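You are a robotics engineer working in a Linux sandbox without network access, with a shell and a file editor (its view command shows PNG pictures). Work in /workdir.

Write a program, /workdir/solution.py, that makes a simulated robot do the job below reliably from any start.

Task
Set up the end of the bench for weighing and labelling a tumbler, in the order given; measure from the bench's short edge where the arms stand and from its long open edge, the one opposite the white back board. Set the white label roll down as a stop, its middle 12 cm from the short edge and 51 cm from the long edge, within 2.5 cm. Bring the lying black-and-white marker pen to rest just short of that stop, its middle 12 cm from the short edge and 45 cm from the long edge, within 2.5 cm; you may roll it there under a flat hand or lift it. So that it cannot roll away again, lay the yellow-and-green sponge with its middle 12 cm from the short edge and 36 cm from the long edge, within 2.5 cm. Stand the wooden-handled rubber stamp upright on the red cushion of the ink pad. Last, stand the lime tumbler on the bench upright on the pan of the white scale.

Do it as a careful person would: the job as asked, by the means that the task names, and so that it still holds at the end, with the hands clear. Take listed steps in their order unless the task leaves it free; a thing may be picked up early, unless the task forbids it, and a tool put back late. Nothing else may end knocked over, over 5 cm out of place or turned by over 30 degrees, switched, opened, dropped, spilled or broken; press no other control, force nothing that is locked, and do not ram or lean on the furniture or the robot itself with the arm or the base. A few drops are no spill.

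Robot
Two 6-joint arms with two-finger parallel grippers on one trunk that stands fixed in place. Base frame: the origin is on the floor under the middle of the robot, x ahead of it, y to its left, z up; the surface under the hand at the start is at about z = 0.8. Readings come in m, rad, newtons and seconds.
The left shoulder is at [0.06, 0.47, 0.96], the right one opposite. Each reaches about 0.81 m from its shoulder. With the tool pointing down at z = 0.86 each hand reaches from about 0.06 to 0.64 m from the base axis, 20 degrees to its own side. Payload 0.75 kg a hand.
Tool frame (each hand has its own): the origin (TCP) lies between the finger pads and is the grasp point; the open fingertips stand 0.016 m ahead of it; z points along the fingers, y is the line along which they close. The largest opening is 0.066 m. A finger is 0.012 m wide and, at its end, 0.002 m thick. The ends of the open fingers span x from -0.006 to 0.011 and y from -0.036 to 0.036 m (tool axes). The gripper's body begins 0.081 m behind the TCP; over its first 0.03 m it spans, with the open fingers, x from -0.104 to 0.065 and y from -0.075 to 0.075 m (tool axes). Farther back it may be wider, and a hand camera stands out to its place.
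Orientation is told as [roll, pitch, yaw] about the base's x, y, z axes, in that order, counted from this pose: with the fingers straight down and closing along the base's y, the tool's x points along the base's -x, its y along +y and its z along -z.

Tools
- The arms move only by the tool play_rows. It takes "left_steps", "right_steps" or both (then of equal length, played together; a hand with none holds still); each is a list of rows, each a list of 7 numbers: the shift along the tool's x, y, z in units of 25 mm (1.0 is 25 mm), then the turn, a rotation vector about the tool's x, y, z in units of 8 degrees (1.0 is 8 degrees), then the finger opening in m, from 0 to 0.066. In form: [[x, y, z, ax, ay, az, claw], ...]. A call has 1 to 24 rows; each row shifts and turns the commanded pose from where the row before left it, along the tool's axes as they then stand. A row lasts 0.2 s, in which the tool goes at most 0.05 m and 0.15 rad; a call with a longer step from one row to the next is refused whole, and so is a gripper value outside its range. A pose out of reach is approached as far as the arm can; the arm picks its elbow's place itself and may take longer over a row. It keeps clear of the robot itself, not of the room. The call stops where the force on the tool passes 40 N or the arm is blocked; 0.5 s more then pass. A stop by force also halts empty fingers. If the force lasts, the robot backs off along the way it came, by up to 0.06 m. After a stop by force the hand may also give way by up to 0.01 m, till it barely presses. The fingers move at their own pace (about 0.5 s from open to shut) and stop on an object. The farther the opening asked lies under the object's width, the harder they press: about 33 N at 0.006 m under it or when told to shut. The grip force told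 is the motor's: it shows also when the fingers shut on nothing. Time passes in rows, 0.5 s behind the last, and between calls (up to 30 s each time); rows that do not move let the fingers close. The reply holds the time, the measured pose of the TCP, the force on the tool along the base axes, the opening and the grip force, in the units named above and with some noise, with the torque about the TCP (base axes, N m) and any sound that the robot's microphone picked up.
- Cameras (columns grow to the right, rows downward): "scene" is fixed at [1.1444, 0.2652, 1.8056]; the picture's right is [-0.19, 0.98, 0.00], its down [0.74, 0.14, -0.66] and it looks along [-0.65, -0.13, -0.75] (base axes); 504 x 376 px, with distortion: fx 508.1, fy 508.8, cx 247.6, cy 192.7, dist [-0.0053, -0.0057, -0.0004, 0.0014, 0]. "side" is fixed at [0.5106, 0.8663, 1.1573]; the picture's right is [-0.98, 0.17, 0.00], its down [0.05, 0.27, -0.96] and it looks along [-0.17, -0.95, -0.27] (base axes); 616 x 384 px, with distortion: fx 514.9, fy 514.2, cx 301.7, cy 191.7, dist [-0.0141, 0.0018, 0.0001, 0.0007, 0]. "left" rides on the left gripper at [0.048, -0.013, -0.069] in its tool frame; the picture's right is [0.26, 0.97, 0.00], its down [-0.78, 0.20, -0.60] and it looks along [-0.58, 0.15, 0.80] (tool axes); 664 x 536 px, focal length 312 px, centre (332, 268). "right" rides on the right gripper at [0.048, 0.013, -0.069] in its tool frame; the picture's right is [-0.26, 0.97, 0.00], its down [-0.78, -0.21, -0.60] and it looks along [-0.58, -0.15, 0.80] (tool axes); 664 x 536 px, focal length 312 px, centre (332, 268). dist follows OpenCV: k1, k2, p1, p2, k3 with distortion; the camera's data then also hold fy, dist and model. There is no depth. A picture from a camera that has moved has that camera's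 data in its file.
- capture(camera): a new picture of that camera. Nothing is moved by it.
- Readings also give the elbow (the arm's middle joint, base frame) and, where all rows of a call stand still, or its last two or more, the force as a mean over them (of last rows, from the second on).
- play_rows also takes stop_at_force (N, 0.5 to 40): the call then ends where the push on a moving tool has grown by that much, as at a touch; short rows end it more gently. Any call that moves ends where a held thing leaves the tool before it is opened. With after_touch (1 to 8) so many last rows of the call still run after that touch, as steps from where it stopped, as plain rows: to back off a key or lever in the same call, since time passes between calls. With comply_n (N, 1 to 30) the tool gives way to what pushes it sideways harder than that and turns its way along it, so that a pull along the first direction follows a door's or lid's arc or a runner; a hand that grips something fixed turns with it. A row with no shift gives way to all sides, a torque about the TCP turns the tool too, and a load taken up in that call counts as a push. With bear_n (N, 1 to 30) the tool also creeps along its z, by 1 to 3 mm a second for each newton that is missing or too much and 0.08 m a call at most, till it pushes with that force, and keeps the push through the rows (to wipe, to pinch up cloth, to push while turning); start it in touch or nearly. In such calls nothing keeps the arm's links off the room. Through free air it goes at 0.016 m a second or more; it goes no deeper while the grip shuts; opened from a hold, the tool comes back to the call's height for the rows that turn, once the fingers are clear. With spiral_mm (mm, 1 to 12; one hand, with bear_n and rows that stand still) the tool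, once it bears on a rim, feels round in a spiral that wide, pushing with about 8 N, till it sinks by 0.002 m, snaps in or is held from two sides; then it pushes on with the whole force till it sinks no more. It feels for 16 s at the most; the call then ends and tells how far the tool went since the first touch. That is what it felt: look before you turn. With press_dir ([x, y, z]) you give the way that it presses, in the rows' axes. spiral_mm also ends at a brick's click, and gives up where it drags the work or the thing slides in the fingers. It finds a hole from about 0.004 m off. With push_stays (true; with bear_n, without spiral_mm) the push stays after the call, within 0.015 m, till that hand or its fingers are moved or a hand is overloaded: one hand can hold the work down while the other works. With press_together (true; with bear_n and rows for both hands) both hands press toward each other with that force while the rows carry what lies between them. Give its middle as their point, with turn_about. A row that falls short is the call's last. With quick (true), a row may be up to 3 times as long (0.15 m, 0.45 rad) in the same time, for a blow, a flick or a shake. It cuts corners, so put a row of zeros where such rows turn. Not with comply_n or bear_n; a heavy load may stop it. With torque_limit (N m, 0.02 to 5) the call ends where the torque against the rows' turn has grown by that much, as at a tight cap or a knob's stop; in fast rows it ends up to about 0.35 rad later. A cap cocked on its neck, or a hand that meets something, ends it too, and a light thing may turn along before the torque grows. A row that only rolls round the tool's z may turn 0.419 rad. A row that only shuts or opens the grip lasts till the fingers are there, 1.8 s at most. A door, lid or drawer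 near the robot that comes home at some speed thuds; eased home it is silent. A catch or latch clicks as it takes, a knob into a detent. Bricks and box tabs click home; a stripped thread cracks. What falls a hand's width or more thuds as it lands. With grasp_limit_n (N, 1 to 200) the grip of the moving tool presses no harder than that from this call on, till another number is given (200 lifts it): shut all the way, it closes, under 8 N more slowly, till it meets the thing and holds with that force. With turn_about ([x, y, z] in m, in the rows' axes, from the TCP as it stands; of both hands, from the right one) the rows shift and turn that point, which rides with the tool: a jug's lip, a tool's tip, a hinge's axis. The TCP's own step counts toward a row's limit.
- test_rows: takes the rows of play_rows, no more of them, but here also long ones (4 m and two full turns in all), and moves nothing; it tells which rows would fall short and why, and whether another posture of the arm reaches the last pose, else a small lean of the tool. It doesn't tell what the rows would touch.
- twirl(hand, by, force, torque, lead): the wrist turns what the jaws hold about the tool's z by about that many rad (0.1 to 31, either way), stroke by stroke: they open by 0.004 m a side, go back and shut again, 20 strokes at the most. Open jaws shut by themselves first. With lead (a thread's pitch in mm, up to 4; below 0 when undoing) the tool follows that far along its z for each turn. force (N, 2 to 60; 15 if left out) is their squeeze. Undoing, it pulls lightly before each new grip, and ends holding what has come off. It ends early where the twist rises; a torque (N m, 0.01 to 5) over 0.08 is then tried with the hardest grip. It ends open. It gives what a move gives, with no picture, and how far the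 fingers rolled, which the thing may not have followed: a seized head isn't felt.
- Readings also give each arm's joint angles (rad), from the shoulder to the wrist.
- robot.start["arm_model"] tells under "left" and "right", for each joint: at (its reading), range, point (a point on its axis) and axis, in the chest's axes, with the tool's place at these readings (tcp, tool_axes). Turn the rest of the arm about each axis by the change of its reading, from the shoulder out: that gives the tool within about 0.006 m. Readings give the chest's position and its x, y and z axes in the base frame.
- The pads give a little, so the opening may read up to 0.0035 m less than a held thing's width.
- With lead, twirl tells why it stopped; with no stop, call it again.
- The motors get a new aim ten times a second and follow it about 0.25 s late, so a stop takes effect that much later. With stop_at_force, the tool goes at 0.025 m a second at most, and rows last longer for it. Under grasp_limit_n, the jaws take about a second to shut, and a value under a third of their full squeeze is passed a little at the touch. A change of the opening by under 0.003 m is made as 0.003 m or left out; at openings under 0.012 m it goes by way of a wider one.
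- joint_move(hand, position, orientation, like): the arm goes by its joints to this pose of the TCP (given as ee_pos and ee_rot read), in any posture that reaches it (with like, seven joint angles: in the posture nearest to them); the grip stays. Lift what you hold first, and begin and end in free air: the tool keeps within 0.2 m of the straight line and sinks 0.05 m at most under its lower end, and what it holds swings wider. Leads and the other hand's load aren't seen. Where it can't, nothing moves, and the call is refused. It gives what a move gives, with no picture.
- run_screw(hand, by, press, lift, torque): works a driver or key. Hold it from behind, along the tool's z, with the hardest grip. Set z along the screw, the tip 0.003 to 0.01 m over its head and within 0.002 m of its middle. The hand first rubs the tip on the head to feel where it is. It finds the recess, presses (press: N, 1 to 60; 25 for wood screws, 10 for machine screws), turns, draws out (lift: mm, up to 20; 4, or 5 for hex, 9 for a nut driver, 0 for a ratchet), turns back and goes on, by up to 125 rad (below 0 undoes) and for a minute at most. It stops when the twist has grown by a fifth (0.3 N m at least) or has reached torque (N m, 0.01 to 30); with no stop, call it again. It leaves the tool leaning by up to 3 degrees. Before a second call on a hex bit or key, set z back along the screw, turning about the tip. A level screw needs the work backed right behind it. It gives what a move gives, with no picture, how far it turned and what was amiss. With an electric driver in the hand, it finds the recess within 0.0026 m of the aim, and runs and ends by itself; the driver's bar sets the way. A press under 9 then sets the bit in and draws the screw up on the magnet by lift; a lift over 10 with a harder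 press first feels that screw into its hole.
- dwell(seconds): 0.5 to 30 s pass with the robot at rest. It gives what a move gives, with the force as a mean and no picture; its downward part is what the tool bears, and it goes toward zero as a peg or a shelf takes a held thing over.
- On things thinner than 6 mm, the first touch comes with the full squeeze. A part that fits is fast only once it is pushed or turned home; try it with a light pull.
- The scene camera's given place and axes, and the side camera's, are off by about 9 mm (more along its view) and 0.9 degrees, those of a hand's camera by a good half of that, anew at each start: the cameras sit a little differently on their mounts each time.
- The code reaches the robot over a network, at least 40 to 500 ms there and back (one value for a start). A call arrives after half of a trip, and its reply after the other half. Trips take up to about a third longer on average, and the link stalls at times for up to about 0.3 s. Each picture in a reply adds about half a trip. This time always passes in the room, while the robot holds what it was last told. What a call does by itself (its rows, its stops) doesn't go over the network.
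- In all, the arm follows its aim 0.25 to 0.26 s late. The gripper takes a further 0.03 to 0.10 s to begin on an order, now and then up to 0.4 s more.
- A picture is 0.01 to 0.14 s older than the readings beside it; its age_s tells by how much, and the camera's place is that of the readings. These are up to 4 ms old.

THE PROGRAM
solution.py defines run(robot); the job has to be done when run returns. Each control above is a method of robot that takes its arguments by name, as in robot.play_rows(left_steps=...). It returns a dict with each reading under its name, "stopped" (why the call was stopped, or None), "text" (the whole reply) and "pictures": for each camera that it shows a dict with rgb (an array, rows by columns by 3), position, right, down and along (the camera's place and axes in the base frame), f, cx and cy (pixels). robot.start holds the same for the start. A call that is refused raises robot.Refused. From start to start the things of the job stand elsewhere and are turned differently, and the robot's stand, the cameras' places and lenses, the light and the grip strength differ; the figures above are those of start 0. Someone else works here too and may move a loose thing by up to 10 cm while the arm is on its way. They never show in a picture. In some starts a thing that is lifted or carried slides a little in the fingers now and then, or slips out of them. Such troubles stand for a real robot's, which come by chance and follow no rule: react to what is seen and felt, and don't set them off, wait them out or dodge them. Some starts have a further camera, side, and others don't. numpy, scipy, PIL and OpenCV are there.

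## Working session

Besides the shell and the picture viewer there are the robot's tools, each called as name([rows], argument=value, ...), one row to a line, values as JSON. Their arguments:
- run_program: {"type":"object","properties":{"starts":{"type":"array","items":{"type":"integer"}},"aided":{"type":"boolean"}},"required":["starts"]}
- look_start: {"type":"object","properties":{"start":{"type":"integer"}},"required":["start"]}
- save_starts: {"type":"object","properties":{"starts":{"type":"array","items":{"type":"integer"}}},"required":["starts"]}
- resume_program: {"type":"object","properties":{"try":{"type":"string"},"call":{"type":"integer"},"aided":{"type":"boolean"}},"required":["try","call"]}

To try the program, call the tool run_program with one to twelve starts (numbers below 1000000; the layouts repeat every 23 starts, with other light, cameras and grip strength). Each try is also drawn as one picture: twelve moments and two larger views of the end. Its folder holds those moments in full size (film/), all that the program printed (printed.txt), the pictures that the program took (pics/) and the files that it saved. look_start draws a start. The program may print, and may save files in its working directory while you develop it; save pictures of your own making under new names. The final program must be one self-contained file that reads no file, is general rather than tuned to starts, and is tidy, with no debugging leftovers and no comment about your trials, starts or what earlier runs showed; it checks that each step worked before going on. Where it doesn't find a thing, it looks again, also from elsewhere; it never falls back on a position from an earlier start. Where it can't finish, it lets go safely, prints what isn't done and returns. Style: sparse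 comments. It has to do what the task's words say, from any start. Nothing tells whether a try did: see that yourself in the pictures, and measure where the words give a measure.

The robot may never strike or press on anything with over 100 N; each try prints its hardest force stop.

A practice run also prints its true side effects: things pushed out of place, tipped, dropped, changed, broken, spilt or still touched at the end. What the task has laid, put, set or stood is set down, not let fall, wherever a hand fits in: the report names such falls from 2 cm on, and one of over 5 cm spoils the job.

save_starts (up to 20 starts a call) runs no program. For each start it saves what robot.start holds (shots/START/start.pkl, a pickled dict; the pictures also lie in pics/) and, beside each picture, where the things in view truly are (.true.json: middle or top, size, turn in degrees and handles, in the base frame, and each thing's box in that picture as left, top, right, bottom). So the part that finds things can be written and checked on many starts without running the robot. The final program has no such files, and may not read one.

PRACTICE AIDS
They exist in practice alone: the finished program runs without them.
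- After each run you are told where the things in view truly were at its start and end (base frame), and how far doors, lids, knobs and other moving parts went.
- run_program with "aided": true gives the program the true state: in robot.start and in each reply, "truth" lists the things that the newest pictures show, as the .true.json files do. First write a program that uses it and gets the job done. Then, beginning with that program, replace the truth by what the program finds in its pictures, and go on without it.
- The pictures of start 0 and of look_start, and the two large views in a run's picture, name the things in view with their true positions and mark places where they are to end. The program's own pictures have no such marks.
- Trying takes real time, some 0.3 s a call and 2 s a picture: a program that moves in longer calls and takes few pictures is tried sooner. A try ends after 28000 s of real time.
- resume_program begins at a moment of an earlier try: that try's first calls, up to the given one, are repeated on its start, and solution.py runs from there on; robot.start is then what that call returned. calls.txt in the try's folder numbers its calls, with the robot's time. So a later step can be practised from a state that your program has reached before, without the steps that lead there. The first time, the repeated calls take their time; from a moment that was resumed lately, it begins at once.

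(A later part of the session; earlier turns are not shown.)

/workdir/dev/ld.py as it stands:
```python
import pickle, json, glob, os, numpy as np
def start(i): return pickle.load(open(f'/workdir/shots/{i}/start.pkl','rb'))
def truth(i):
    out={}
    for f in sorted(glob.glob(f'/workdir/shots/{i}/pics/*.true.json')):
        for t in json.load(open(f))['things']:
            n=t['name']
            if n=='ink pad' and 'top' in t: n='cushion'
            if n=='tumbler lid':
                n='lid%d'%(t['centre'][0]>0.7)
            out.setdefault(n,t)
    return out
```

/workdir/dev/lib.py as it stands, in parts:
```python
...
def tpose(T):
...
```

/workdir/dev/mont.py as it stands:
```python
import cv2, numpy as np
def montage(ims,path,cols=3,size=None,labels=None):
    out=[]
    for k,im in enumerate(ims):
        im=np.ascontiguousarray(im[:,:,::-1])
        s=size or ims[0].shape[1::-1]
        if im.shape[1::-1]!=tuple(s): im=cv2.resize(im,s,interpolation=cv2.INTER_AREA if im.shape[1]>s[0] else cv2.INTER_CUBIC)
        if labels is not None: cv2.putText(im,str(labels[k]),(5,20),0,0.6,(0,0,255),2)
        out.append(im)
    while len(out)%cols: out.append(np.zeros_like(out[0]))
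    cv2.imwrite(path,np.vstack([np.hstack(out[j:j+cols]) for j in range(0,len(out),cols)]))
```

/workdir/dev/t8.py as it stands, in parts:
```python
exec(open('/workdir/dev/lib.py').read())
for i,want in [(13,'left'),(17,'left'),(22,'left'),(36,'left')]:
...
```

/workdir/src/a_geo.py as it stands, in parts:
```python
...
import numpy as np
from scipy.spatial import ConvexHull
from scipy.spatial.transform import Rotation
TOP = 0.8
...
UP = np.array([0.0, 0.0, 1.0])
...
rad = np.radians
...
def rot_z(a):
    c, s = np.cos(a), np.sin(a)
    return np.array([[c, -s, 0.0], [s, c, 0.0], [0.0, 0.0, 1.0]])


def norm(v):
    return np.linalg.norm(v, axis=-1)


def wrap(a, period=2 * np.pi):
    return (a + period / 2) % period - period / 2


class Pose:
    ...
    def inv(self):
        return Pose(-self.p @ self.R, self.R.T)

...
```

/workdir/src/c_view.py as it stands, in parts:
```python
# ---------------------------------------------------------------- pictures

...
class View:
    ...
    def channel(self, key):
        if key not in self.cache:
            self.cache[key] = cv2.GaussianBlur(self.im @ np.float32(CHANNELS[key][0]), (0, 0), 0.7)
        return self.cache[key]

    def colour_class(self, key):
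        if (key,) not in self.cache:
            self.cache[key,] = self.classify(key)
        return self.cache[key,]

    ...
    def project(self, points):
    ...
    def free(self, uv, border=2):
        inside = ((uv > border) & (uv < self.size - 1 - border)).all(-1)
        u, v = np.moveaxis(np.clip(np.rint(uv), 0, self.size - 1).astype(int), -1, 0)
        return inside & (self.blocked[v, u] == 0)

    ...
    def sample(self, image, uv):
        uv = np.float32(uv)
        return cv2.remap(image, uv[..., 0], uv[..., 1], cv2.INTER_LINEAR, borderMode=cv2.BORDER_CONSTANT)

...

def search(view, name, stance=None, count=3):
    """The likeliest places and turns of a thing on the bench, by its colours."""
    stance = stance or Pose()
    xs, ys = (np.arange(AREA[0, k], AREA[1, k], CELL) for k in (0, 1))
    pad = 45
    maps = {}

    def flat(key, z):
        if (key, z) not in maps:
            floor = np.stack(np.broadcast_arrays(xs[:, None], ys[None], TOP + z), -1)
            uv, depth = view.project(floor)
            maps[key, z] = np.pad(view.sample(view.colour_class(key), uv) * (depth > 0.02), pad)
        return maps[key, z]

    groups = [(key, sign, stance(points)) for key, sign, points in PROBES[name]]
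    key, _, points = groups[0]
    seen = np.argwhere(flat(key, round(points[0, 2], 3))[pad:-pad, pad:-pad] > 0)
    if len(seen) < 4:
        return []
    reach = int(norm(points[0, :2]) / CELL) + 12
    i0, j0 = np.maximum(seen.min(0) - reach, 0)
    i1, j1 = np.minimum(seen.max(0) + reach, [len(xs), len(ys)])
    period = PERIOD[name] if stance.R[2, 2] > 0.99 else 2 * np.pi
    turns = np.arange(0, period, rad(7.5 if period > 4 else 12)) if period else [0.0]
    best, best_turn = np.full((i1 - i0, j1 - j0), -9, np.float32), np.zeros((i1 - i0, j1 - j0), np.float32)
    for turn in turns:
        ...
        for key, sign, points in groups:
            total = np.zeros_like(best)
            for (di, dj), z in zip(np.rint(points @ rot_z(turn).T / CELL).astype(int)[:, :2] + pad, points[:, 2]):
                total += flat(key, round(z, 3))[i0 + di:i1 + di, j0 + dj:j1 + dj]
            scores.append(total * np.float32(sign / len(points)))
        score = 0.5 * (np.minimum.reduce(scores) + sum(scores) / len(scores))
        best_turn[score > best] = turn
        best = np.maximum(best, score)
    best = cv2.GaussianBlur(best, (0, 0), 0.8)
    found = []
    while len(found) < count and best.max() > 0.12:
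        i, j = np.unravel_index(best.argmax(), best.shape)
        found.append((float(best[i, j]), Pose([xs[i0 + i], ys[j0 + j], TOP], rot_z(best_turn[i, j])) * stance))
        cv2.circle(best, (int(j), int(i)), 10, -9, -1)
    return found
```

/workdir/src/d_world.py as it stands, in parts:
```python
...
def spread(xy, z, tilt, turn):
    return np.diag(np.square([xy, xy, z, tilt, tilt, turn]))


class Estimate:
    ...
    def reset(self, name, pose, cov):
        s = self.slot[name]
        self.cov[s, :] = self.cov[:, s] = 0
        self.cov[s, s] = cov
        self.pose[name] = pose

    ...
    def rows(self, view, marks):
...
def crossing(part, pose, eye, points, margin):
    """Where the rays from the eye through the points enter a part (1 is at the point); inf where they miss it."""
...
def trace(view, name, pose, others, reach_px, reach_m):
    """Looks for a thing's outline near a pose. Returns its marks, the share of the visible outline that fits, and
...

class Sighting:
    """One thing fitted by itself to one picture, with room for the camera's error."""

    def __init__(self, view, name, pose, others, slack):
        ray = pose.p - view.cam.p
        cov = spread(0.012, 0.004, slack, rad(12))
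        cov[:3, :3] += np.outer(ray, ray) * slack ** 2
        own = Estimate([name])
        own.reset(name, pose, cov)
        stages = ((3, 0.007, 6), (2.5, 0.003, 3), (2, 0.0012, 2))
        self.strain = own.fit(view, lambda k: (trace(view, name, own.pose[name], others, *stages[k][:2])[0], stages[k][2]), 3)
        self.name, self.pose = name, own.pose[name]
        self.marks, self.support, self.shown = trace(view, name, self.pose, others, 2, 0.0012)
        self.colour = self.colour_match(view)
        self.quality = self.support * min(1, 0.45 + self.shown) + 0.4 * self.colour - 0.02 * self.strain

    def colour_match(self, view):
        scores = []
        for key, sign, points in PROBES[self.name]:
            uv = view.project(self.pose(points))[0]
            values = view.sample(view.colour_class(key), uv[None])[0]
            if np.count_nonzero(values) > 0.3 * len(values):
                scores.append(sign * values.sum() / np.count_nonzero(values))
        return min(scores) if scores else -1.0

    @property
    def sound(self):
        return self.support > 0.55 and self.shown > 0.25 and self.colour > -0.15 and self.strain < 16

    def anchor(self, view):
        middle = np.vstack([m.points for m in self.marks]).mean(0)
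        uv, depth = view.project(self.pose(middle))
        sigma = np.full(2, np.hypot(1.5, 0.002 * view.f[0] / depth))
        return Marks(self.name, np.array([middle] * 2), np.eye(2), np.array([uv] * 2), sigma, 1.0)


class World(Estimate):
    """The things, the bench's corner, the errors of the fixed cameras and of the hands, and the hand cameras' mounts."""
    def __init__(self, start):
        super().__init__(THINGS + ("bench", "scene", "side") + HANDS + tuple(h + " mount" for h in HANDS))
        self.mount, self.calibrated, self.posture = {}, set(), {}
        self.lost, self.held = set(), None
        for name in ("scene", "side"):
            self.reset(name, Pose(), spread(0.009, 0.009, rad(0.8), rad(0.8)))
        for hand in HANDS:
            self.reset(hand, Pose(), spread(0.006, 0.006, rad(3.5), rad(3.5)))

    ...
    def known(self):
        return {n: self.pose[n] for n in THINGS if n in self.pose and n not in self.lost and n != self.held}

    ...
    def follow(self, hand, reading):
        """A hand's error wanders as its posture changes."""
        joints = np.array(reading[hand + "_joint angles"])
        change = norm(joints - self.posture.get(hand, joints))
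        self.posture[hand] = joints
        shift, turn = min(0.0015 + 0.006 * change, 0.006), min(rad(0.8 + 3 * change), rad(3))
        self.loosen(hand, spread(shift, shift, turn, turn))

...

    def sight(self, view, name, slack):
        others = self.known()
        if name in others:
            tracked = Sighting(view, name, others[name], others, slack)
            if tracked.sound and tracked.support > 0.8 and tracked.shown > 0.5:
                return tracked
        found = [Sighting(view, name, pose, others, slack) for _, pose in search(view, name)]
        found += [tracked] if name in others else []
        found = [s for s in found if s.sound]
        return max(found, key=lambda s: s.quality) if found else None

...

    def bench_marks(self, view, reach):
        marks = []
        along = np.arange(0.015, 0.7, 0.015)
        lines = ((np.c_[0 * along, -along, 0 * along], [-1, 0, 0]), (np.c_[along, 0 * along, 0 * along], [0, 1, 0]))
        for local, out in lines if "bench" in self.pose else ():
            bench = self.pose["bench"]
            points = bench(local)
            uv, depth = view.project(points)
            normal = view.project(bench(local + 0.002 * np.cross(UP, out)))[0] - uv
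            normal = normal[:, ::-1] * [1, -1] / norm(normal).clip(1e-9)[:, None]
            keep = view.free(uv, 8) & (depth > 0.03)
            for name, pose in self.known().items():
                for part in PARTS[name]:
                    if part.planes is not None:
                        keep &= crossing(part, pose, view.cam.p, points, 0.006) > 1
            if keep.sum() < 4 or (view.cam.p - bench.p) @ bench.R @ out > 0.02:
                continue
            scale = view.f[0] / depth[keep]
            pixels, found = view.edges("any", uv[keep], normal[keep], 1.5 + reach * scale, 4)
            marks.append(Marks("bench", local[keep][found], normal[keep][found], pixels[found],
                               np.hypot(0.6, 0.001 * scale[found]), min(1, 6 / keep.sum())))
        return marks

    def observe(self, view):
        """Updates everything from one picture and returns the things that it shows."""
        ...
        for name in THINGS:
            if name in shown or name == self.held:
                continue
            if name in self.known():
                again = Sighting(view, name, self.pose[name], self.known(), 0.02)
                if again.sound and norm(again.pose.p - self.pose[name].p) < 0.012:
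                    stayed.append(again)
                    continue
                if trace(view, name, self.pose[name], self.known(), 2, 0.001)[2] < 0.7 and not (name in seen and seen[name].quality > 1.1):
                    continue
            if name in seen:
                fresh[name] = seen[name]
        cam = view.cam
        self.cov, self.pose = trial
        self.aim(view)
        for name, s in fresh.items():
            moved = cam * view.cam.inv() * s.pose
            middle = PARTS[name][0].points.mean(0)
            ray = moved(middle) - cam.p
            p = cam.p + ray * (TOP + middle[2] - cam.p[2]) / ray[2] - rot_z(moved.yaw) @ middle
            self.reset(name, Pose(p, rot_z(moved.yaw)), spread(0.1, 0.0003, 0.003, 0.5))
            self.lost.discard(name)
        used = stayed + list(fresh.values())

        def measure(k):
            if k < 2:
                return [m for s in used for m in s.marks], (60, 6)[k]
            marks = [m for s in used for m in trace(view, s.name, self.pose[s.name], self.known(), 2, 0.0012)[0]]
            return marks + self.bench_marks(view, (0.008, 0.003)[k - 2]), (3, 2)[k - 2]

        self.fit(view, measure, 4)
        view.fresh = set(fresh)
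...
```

```bash
cd /workdir; export OMP_NUM_THREADS=1 OPENBLAS_NUM_THREADS=1; python - <<'E'
import re
p='src/c_view.py'; s=open(p).read()
s=s.replace('''def search(view, name, stance=None, count=3):''','''def search(view, name, allowed, stance=None, count=3):''')
s=s.replace('''    seen = np.argwhere(flat(key, round(points[0, 2], 3))[pad:-pad, pad:-pad] > 0)
''','''    inside = allowed(np.stack(np.broadcast_arrays(xs[:, None], ys[None], TOP), -1))
    seen = np.argwhere((flat(key, round(points[0, 2], 3))[pad:-pad, pad:-pad] > 0) & inside)
''')
s=s.replace('''    best = cv2.GaussianBlur(best, (0, 0), 0.8)
''','''    best = cv2.GaussianBlur(best, (0, 0), 0.8) * inside[i0:i1, j0:j1]
''')
open(p,'w').write(s)

p='src/d_world.py'; s=open(p).read()
s=s.replace('''        self.lost, self.held = set(), None
''','''        self.lost, self.sure, self.held = set(), set(), None
''')
s=s.replace('''        shift, turn = min(0.0015 + 0.006 * change, 0.006), min(rad(0.8 + 3 * change), rad(3))
''','''        shift, turn = min(0.0008 + 0.004 * change, 0.005), min(rad(0.3 + 1.2 * change), rad(2))
''')
a=s.index('    def sight(self'); b=s.index('    def bench_marks')
s=s[:a]+'''    def on_bench(self, points, margin):
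        if "bench" not in self.pose:
            return np.ones(points.shape[:-1], bool)
        x, y = np.moveaxis(self.pose["bench"].inv()(points), -1, 0)[:2]
        return (x > margin) & (y < -margin) & (y > margin - BOARD_FROM_EDGE)

    def ground(self, name, p):
        """The height of what a thing stands on at that place."""
        for other, half, height in (("pad", (0.051, 0.032), 0.014), ("scale", (0.085, 0.11), 0.018)):
            if name not in ("pad", "scale") and other in self.known() and (np.abs(self.pose[other].inv()(p)[:2]) < half).all():
                return TOP + height
        return TOP

    def sight(self, view, name, slack):
        others = self.known()
        old, found = others.get(name), []
        if old:
            tracked = Sighting(view, name, old, others, slack)
            if tracked.sound and tracked.support > 0.8 and tracked.shown > 0.5:
                return tracked
            found.append(tracked)

        def allowed(points):
            return self.on_bench(points, -0.01) & (not old or name not in self.sure or norm(points - old.p) < 0.16)

        for _, pose in search(view, name, allowed):
            if old:
                turn = wrap(pose.yaw - old.yaw, PERIOD[name]) if PERIOD[name] else 0
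                pose = Pose(pose.p, rot_z(old.yaw + turn))
            found.append(Sighting(view, name, pose, others, slack))
        return max((s for s in found if s.sound), key=lambda s: s.quality, default=None)

    def oddness(self, view, sightings):
        anchors = [s.anchor(view) for s in sightings]
        parts = [self.rows(view, a) for a in anchors]
        miss, J = np.concatenate([p[0] for p in parts]), np.vstack([p[1] for p in parts])
        info = np.linalg.inv(J @ self.cov @ J.T + np.diag(np.concatenate([a.sigma for a in anchors]) ** 2))
        odd = (info @ miss).reshape(-1, 2)
        return [o @ np.linalg.solve(info[2 * k:2 * k + 2, 2 * k:2 * k + 2], o) for k, o in enumerate(odd)]

    def agreeing(self, view, sightings):
        """Those sightings that fit the things' known places under one camera pose."""
        sightings = [s for s in sightings if self.oddness(view, [s])[0] < 20
                     and (not PERIOD[s.name] or abs(wrap(s.pose.yaw - self.pose[s.name].yaw)) < rad(14))]
        while sightings:
            odd = self.oddness(view, sightings)
            if max(odd) < 18:
                break
            sightings.pop(int(np.argmax(odd)))
        return sightings

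    def hidden(self, view, points):
        out = np.zeros(len(points), bool)
        for name, pose in self.known().items():
            for part in PARTS[name]:
                if part.planes is not None:
                    out |= crossing(part, pose, view.cam.p, points, 0.006) < 1
        return out

    def find_bench(self, views):
        """Looks outward from the things for the two straight edges on which the pictures agree."""
        middle = np.median([pose.p for pose in self.known().values()], 0) * [1, 1, 0] + TOP * UP
        turns, offsets, lines = rad(np.arange(-6, 6.1, 0.5)), np.arange(0.04, 0.6, 0.002), []
        for out, along, span in (([-1, 0, 0], [0, 1, 0], (-0.25, 0.25)), ([0, 1, 0], [1, 0, 0], (-0.15, 0.25))):
            run = np.arange(*span, 0.004)
            points = middle + offsets[:, None, None] * out + run[:, None] * along
            total, weight = np.zeros((2, len(turns), len(offsets)))
            for view in views:
                uv, depth = view.project(points)
                valid = view.free(uv, 6) & (depth > 0.05)
                valid[valid] = ~self.hidden(view, points[valid])
                flat = cv2.blur(view.sample(view.channel("any"), uv), (5, 1))
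                step = np.roll(flat, 1, 0) - np.roll(flat, -1, 0)
                step -= (np.roll(step, 4, 0) + np.roll(step, -4, 0)) / 4
                valid &= np.roll(valid, 5, 0) & np.roll(valid, -5, 0)
                step = np.clip(np.abs(step) / 0.04 - 0.3, 0, 1) * valid
                for k, turn in enumerate(turns):
                    index = np.clip(np.arange(len(offsets))[:, None] + np.rint(run * np.tan(turn) / 0.002).astype(int), 0, len(offsets) - 1)
                    count = np.take_along_axis(valid, index, 0).sum(1)
                    share = np.take_along_axis(step, index, 0).sum(1) / np.maximum(count, 25)
                    share = maximum_filter1d(share, 5) * 0.8 + share * 0.2
                    total[k] += share * np.sqrt(count / len(run))
                    weight[k] += np.sqrt(count / len(run))
            score = total / (weight + 0.3)
            best = score.max(0)
            if best.max() < 0.4:
                return False
            first = int(np.argmax(best > 0.85 * best.max()))
            first += int(best[first:first + 5].argmax())
            turn = turns[score[:, first].argmax()]
            normal = np.cos(turn) * np.array(out) - np.sin(turn) * np.array(along)
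            lines.append((normal, normal @ (middle + offsets[first] * np.array(out)), best[first], best.max()))
        self.lines = lines
        (short, short_at), (long, long_at) = lines[0][:2], lines[1][:2]
        if abs(short @ long) > 0.05:
            return False
        corner = np.linalg.solve([short, long, UP], [short_at, long_at, TOP])
        yaw = (np.arctan2(-short[1], -short[0]) + np.arctan2(-long[0], long[1])) / 2
        self.reset("bench", Pose(corner, rot_z(yaw)), spread(0.008, 0.0003, 0.001, rad(1.5)))
        self.lost |= {name for name, pose in self.known().items() if not self.on_bench(pose.p, 0)}
        return True

'''+s[b:]
s=s.replace('''            keep = view.free(uv, 8) & (depth > 0.03)
            for name, pose in self.known().items():
                for part in PARTS[name]:
                    if part.planes is not None:
                        keep &= crossing(part, pose, view.cam.p, points, 0.006) > 1
''','''            keep = view.free(uv, 8) & (depth > 0.03) & ~self.hidden(view, points)
''')
s=s.replace('''                if trace(view, name, self.pose[name], self.known(), 2, 0.001)[2] < 0.7 and not (name in seen and seen[name].quality > 1.1):
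                    continue
            if name in seen:
                fresh[name] = seen[name]
''','''            if name in seen:
                gone = name not in self.known() or vacant(view, name, self.pose[name])
                if seen[name].quality > (0.7 if gone else 1.1):
                    fresh[name] = seen[name]
''')
s=s.replace('''            p = cam.p + ray * (TOP + middle[2] - cam.p[2]) / ray[2] - rot_z(moved.yaw) @ middle
            self.reset(name, Pose(p, rot_z(moved.yaw)), spread(0.1, 0.0003, 0.003, 0.5))
            self.lost.discard(name)
        used = stayed + list(fresh.values())
''','''            p = moved.p
            for _ in range(2):
                p = cam.p + ray * (self.ground(name, p) + middle[2] - cam.p[2]) / ray[2] - rot_z(moved.yaw) @ middle
            self.reset(name, Pose(p, rot_z(moved.yaw)), spread(0.1, 0.0003, 0.003, 0.5 if PERIOD[name] else 0))
            self.lost.discard(name)
        self.sure = (self.sure | {s.name for s in stayed}) - set(fresh)
        used = stayed + list(fresh.values())
''')
s=s.replace('''class Sighting:''','''def colour_scores(view, name, pose):
    """For each group of a thing's probes that is in view: whether its colour is wanted, and how much of it is there."""
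    for key, sign, points in PROBES[name]:
        uv, depth = view.project(pose(points))
        values = view.sample(view.colour_class(key), uv[None])[0] * (depth > 0.01)
        if np.count_nonzero(values) > 0.3 * len(values):
            yield sign, values.sum() / np.count_nonzero(values)


def vacant(view, name, pose):
    return any(sign > 0 and score < -0.3 for sign, score in colour_scores(view, name, pose))


class Sighting:''')
a=s.index('    def colour_match'); b=s.index('    @property\n    def sound')
s=s[:a]+s[b:]
s=s.replace("self.colour = self.colour_match(view)","self.colour = min((sign * score for sign, score in colour_scores(view, name, self.pose)), default=-1.0)")
s=s.replace("cov = spread(0.012, 0.004, slack, rad(12))","cov = spread(0.012, 0.004, slack, rad(12) if PERIOD[name] else 0)")
open(p,'w').write(s)
p='src/a_geo.py'; s=open(p).read()
s=s.replace("from scipy.spatial import ConvexHull","from scipy.interpolate import BSpline\nfrom scipy.ndimage import maximum_filter1d\nfrom scipy.spatial import ConvexHull")
open(p,'w').write(s)
E
cat >> dev/lib.py <<'E'
def bench_true(i):
    l=i%23
    y0=0.40 if l in(0,15) else 0.25 if l in(1,2,4,5,7,10,17,20) else 0.30 if l in(18,19,21) else 0.35
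    return np.array([0.28 if l==22 else 0.23,y0,TOP])
E
cat > dev/t3.py <<'E'
exec(open('/workdir/dev/lib.py').read())
import time
for i in range(int(sys.argv[1]),int(sys.argv[2])):
    s=start(i); T=tpose(truth(i)); t0=time.time()
    W=World(s); out=[]; V=[]
    for cam in ['scene','side','left','right']:
        v=View(cam,s['pictures'][cam],s); seen=W.observe(v); V.append(v)
        out.append(''.join((n[:2].upper() if n in v.fresh else n[:2]) for n in THINGS if n in seen))
    W.lines=[]; ok=W.find_bench([v for v in V if v.name!='side'])
    b='%s %.1f'%(np.round(1000*(W.pose['bench'].p-bench_true(i))[:2]),np.degrees(W.pose['bench'].yaw)) if ok else 'NO'
    print(i,' '.join('%-14s'%o for o in out),' '.join(('%d,%d'%tuple(1000*(W.pose[n].p-T[n].p)[:2]) if n in W.pose else '--') for n in THINGS),'|',b,[(round(l[2],2),round(l[3],2)) for l in W.lines].__repr__().replace('np.float64',''),'%.1fs'%(time.time()-t0))
E
(python dev/t3.py 0 20 > /tmp/a.txt & python dev/t3.py 20 40 > /tmp/b.txt; wait); cat /tmp/a.txt /tmp/b.txt
```

```text
0 ROPESPSTPATU   ropesppatu     ropesptu       ropatu         -3,2 -4,5 -3,5 -1,2 0,2 -2,3 -- | [-45.   5.] -0.8 [((0.76), (0.76)), ((0.86), (0.86))] 2.2s
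1 ROPESPSTPATU   ropespstpatu   pespstSC       ropestpatu     3,-1 2,4 4,6 2,0 5,-1 3,1 5,3 | [257.  14.] -0.0 [((0.68), (0.75)), ((0.66), (0.66))] 1.9s
2 ROSPSTPATU     rostpatu       PEsp           ropestpa       1,1 0,1 2,7 5,3 6,3 4,3 -- | NO [((0.6), (0.62)), ((0.63), (0.7))] 1.4s
3 ROPESPSTPATUSC ropespstpatu   pespsc         rostpa         0,-1 2,2 3,2 2,0 3,0 2,0 3,1 | [ 0. -2.] -0.5 [((0.74), (0.74)), ((0.77), (0.79))] 1.8s
4 ROPESPSTPATUSC ropespstpatu   pespsc         rostpatu       -5,-3 -4,1 -3,1 -4,-3 -3,-3 -4,-1 -2,-1 | [-3. -6.] -0.2 [((0.83), (0.83)), ((0.81), (0.81))] 1.5s
5 ROPESPSTPATUSC ropespstpatusc pesptusc       ropestpatu     4,3 3,7 3,9 4,6 7,4 4,6 5,8 | [-6.  6.] 0.2 [((0.83), (0.83)), ((0.82), (0.82))] 1.6s
6 ROPESPSTPATU   ropestpatu     pespSC         stpatu         -4,-4 -2,0 -2,2 0,-6 2,-4 -1,-3 0,2 | [-14.  -2.] -0.0 [((0.82), (0.82)), ((0.68), (0.68))] 1.7s
7 ROPESPSTPATUSC pestpatu       pespsc         rostpa         -1,-6 0,0 1,0 2,-3 5,-2 1,-3 3,0 | [-1. -6.] 0.2 [((0.75), (0.75)), ((0.82), (0.82))] 1.5s
8 ROPESPSTPATU   ropesppatu     pesptuSC       rostpa         -3,-8 -1,-2 0,-2 -1,-7 0,-7 0,-4 1,-3 | [-7. -7.] -0.5 [((0.83), (0.83)), ((0.79), (0.79))] 1.9s
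9 PESPSTPATUSC   stpatu         pesptusc       ROpespstpatusc 3,-2 2,3 3,3 3,-1 4,0 3,1 5,1 | NO [] 1.6s
10 ROPESPSTPATUSC pestpatu                      ropestpa       -1,-6 -3,-2 -2,-2 0,-5 0,-5 -2,-6 0,-3 | [234.  13.] -0.0 [((0.7), (0.73)), ((0.83), (0.83))] 1.6s
11 ROPESPSTPATUSC ropespstpatusc pesc           ropestpatu     -2,-6 -3,-2 -2,-1 -1,-4 0,-5 -2,-4 0,-3 | [233. -10.] -1.5 [((0.67), (0.77)), ((0.81), (0.81))] 1.9s
12 ROPESPSTPATU   ropespstpatu   pesptuSC       ropestpa       0,-10 -1,-3 0,-2 0,-6 0,-9 0,-5 0,-5 | [251. -14.] -0.2 [((0.67), (0.7)), ((0.81), (0.81))] 1.9s
13 ROPESPSTPATUSC pespstpatu     pespsc         rostpatu       0,0 0,3 1,3 0,0 2,0 0,0 2,1 | [203.   4.] -0.0 [((0.7), (0.83)), ((0.61), (0.61))] 1.8s
14 ROPESPSTPATUSC rostpatu       ropespsc       ropestpa       0,3 0,3 0,4 -1,1 1,3 0,2 1,1 | [-3. -4.] -0.0 [((0.8), (0.8)), ((0.65), (0.65))] 1.6s
15 ROPESPSTPATUSC pestpatu       pespsttusc     ropatu         0,-8 -1,-4 -1,-4 0,-5 1,-6 0,-5 0,-5 | [-15.  -6.] 0.5 [((0.77), (0.77)), ((0.78), (0.78))] 1.6s
16 ROPESPSTPATU   ropesppatu     pesp           ropestpa       1,-1 0,4 0,5 2,-2 4,-1 2,0 -- | [ 169. -439.] -0.0 [((0.69), (0.8)), ((0.71), (0.79))] 1.8s
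17 ROPESPSTPATU   ropespstpatu   pespSC         ropestpa       1,-3 0,2 1,4 2,-2 6,-2 3,0 5,5 | [241.   5.] 0.2 [((0.66), (0.77)), ((0.83), (0.83))] 1.4s
18 ROPESPSTPATU   ropespstpatu   pespSC         ropespstpa     5,-6 2,2 3,2 5,-3 8,-2 4,-1 4,2 | [9. 5.] -0.5 [((0.84), (0.84)), ((0.82), (0.82))] 1.8s
19 ROPESPSTPATUSC ropespstpatusc pespsc         ropestpatu     -2,-1 -1,1 0,1 -1,-1 0,-2 -1,0 0,0 | [-5.  2.] -0.8 [((0.77), (0.77)), ((0.69), (0.69))] 1.6s
20 ROPESPSTPATUSC ropespstpatu   pespsc         ropestpasc     -5,-3 -4,0 -2,0 -2,-3 -1,-2 -2,-1 0,0 | [-10.  -5.] -0.8 [((0.75), (0.76)), ((0.72), (0.72))] 1.9s
21 ROPESPSTPATU   ropespstpatu   pespSC         ropestpatu     0,-5 0,3 1,4 2,-2 5,-2 1,0 1,3 | [269.  28.] -0.8 [((0.71), (0.71)), ((0.61), (0.61))] 1.9s
22 ROPESPSTPATU   ropatu         pesptu         stpa           0,-5 -1,1 0,1 1,-3 3,-1 1,1 -- | [-10.  -4.] 0.8 [((0.83), (0.85)), ((0.62), (0.62))] 1.5s
23 ROPESPSTPATU   ropespstpatuSC ropesptusc     ropa           1,0 3,4 4,3 3,0 4,-1 3,1 5,1 | [12. -0.] -0.2 [((0.75), (0.75)), ((0.67), (0.68))] 1.9s
24 ROPESPSTPATUSC ropespstpatusc pespsc         ropestpatu     0,-4 1,0 4,0 0,-2 2,-5 0,-2 3,-2 | [272.  -1.] -1.5 [((0.66), (0.77)), ((0.8), (0.8))] 1.6s
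25 ROPESPSTPATU   ropespstpatu   pesp           ropestpa       -5,1 -3,5 0,5 -1,0 0,0 0,2 -- | [ 211. -472.] -0.0 [((0.7), (0.7)), ((0.75), (0.85))] 1.7s
26 ROPESPSTPATUSC pespstpatu     pesptusc       ropestpatu     2,0 2,5 1,5 4,2 5,3 3,3 4,4 | [226.  -4.] -2.8 [((0.66), (0.74)), ((0.6), (0.6))] 1.6s
27 ROPESPSTPATU   ropespstpatu   pespSC         rostpatu       -3,2 0,7 1,8 -1,2 1,2 0,5 0,6 | [213.   2.] -1.0 [((0.67), (0.75)), ((0.82), (0.83))] 1.8s
28 SPSTPATU       ROspPAtu       spSC           roPEstpa       8,-11 6,-11 10,-4 8,-10 9,-14 10,-10 0,-9 | [279.  -4.] -0.0 [((0.73), (0.77)), ((0.8), (0.84))] 1.8s
29 PESPSTPATU     ROpesptu       pespPASC       ropestPAtu     1,1 0,3 0,3 2,2 3,2 2,2 4,3 | [   1. -403.] 0.2 [((0.77), (0.77)), ((0.54), (0.6))] 1.6s
30 PESPSTPATUSC   pestpatu       pespsc         ROpespstpatu   -3,-4 -4,-1 -1,-1 -1,-3 1,-2 -1,-3 -1,-2 | [254.  -5.] -1.5 [((0.7), (0.71)), ((0.81), (0.81))] 1.9s
31 ROPESPSTPATU   pestpatu       pespSC         ropestpa       -1,-3 0,0 1,2 1,-4 2,-5 0,-1 3,0 | [187.   8.] 0.5 [((0.62), (0.67)), ((0.76), (0.76))] 1.7s
32 ROPESPPATU     ropespSTpatu   pesptuSC       ropespstpa     0,-8 0,-2 0,-2 0,-6 2,-7 1,-5 0,-4 | [-32.  -1.] -0.5 [((0.74), (0.74)), ((0.65), (0.65))] 1.9s
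33 ROPESPSTPATUSC pespstpatu     pespsc         ropestpatu     0,-5 -1,0 0,0 0,-3 2,-1 0,-2 1,0 | [-12.   1.] -0.0 [((0.77), (0.77)), ((0.76), (0.76))] 1.6s
34 ROSPPATU       PEpatu         pespSC         ropepatu       0,-7 0,-6 5,-3 -- 1,-11 1,-7 4,-6 | [  9. -13.] -0.0 [((0.85), (0.85)), ((0.85), (0.85))] 1.6s
35 SPPATU         PEspSTpatu     petu           ROpeSTpa       3,-9 0,-4 0,-3 2,-4 2,-9 1,-6 -- | [  5. -15.] 0.5 [((0.86), (0.86)), ((0.78), (0.82))] 1.6s
36 ROPESPSTPATUSC ropesppatusc   pespsc         ropestpatu     1,-2 0,1 2,4 2,0 5,0 2,0 3,2 | [-8. -1.] 0.2 [((0.81), (0.81)), ((0.82), (0.82))] 1.7s
37 ROPESPSTPATU   ropespstpatu   ropespSC       ropestpatu     -2,0 -3,1 -1,2 -2,-1 0,0 -2,0 -1,1 | [191.  -6.] -1.0 [((0.67), (0.68)), ((0.77), (0.78))] 1.9s
38 ROPESPSTPATU   ropespstpatu   pesptuSC       rostpatu       0,-3 0,0 0,0 1,-1 3,-1 0,-1 1,0 | [ -26. -210.] -0.0 [((0.62), (0.64)), ((0.74), (0.74))] 1.8s
39 ROPESPPATU     ropesppatu     ropesptu       roSTpa         2,-4 -1,-1 0,0 5,-8 3,-2 2,-2 -- | [162. -12.] -0.0 [((0.73), (0.74)), ((0.8), (0.82))] 1.5s
```

```bash
cd /workdir; export OMP_NUM_THREADS=1 OPENBLAS_NUM_THREADS=1; cat > dev/t9.py <<'E'
exec(open('/workdir/dev/lib.py').read())
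import pickle
out={}
for i in range(int(sys.argv[1]),int(sys.argv[2])):
    s=start(i); W=World(s); V=[]
    for cam in ['scene','side','left','right']:
        v=View(cam,s['pictures'][cam],s); W.observe(v); v.cache={}; v.reading={k:x for k,x in s.items() if k!='pictures'}; V.append(v)
    pickle.dump((W,V),open(f'/tmp/wv{i}.pkl','wb'))
E
(python dev/t9.py 0 20 & python dev/t9.py 20 40; wait)
cat > dev/t10.py <<'E'
exec(open('/workdir/dev/lib.py').read())
ims=[];labs=[]
for i in map(int,sys.argv[1:]):
    W,V=pickle.load(open(f'/tmp/wv{i}.pkl','rb'))
    xs=np.arange(0.1,0.75,0.002); ys=np.arange(-0.55,0.55,0.002)
    P=np.stack(np.broadcast_arrays(xs[:,None],ys[None],TOP),-1)
    for v in (V[0],V[2],V[3]):
        uv,d=v.project(P); im=v.sample(v.im,uv)*(v.free(uv)&(d>0.05))[...,None]
        ims.append(np.uint8(np.clip((im-0.3)*220,0,255)));labs.append(i)
montage(ims,'dev/a.png',3,labels=labs)
E
python dev/t10.py 0 9 32 22
```

```text
(no output)
```

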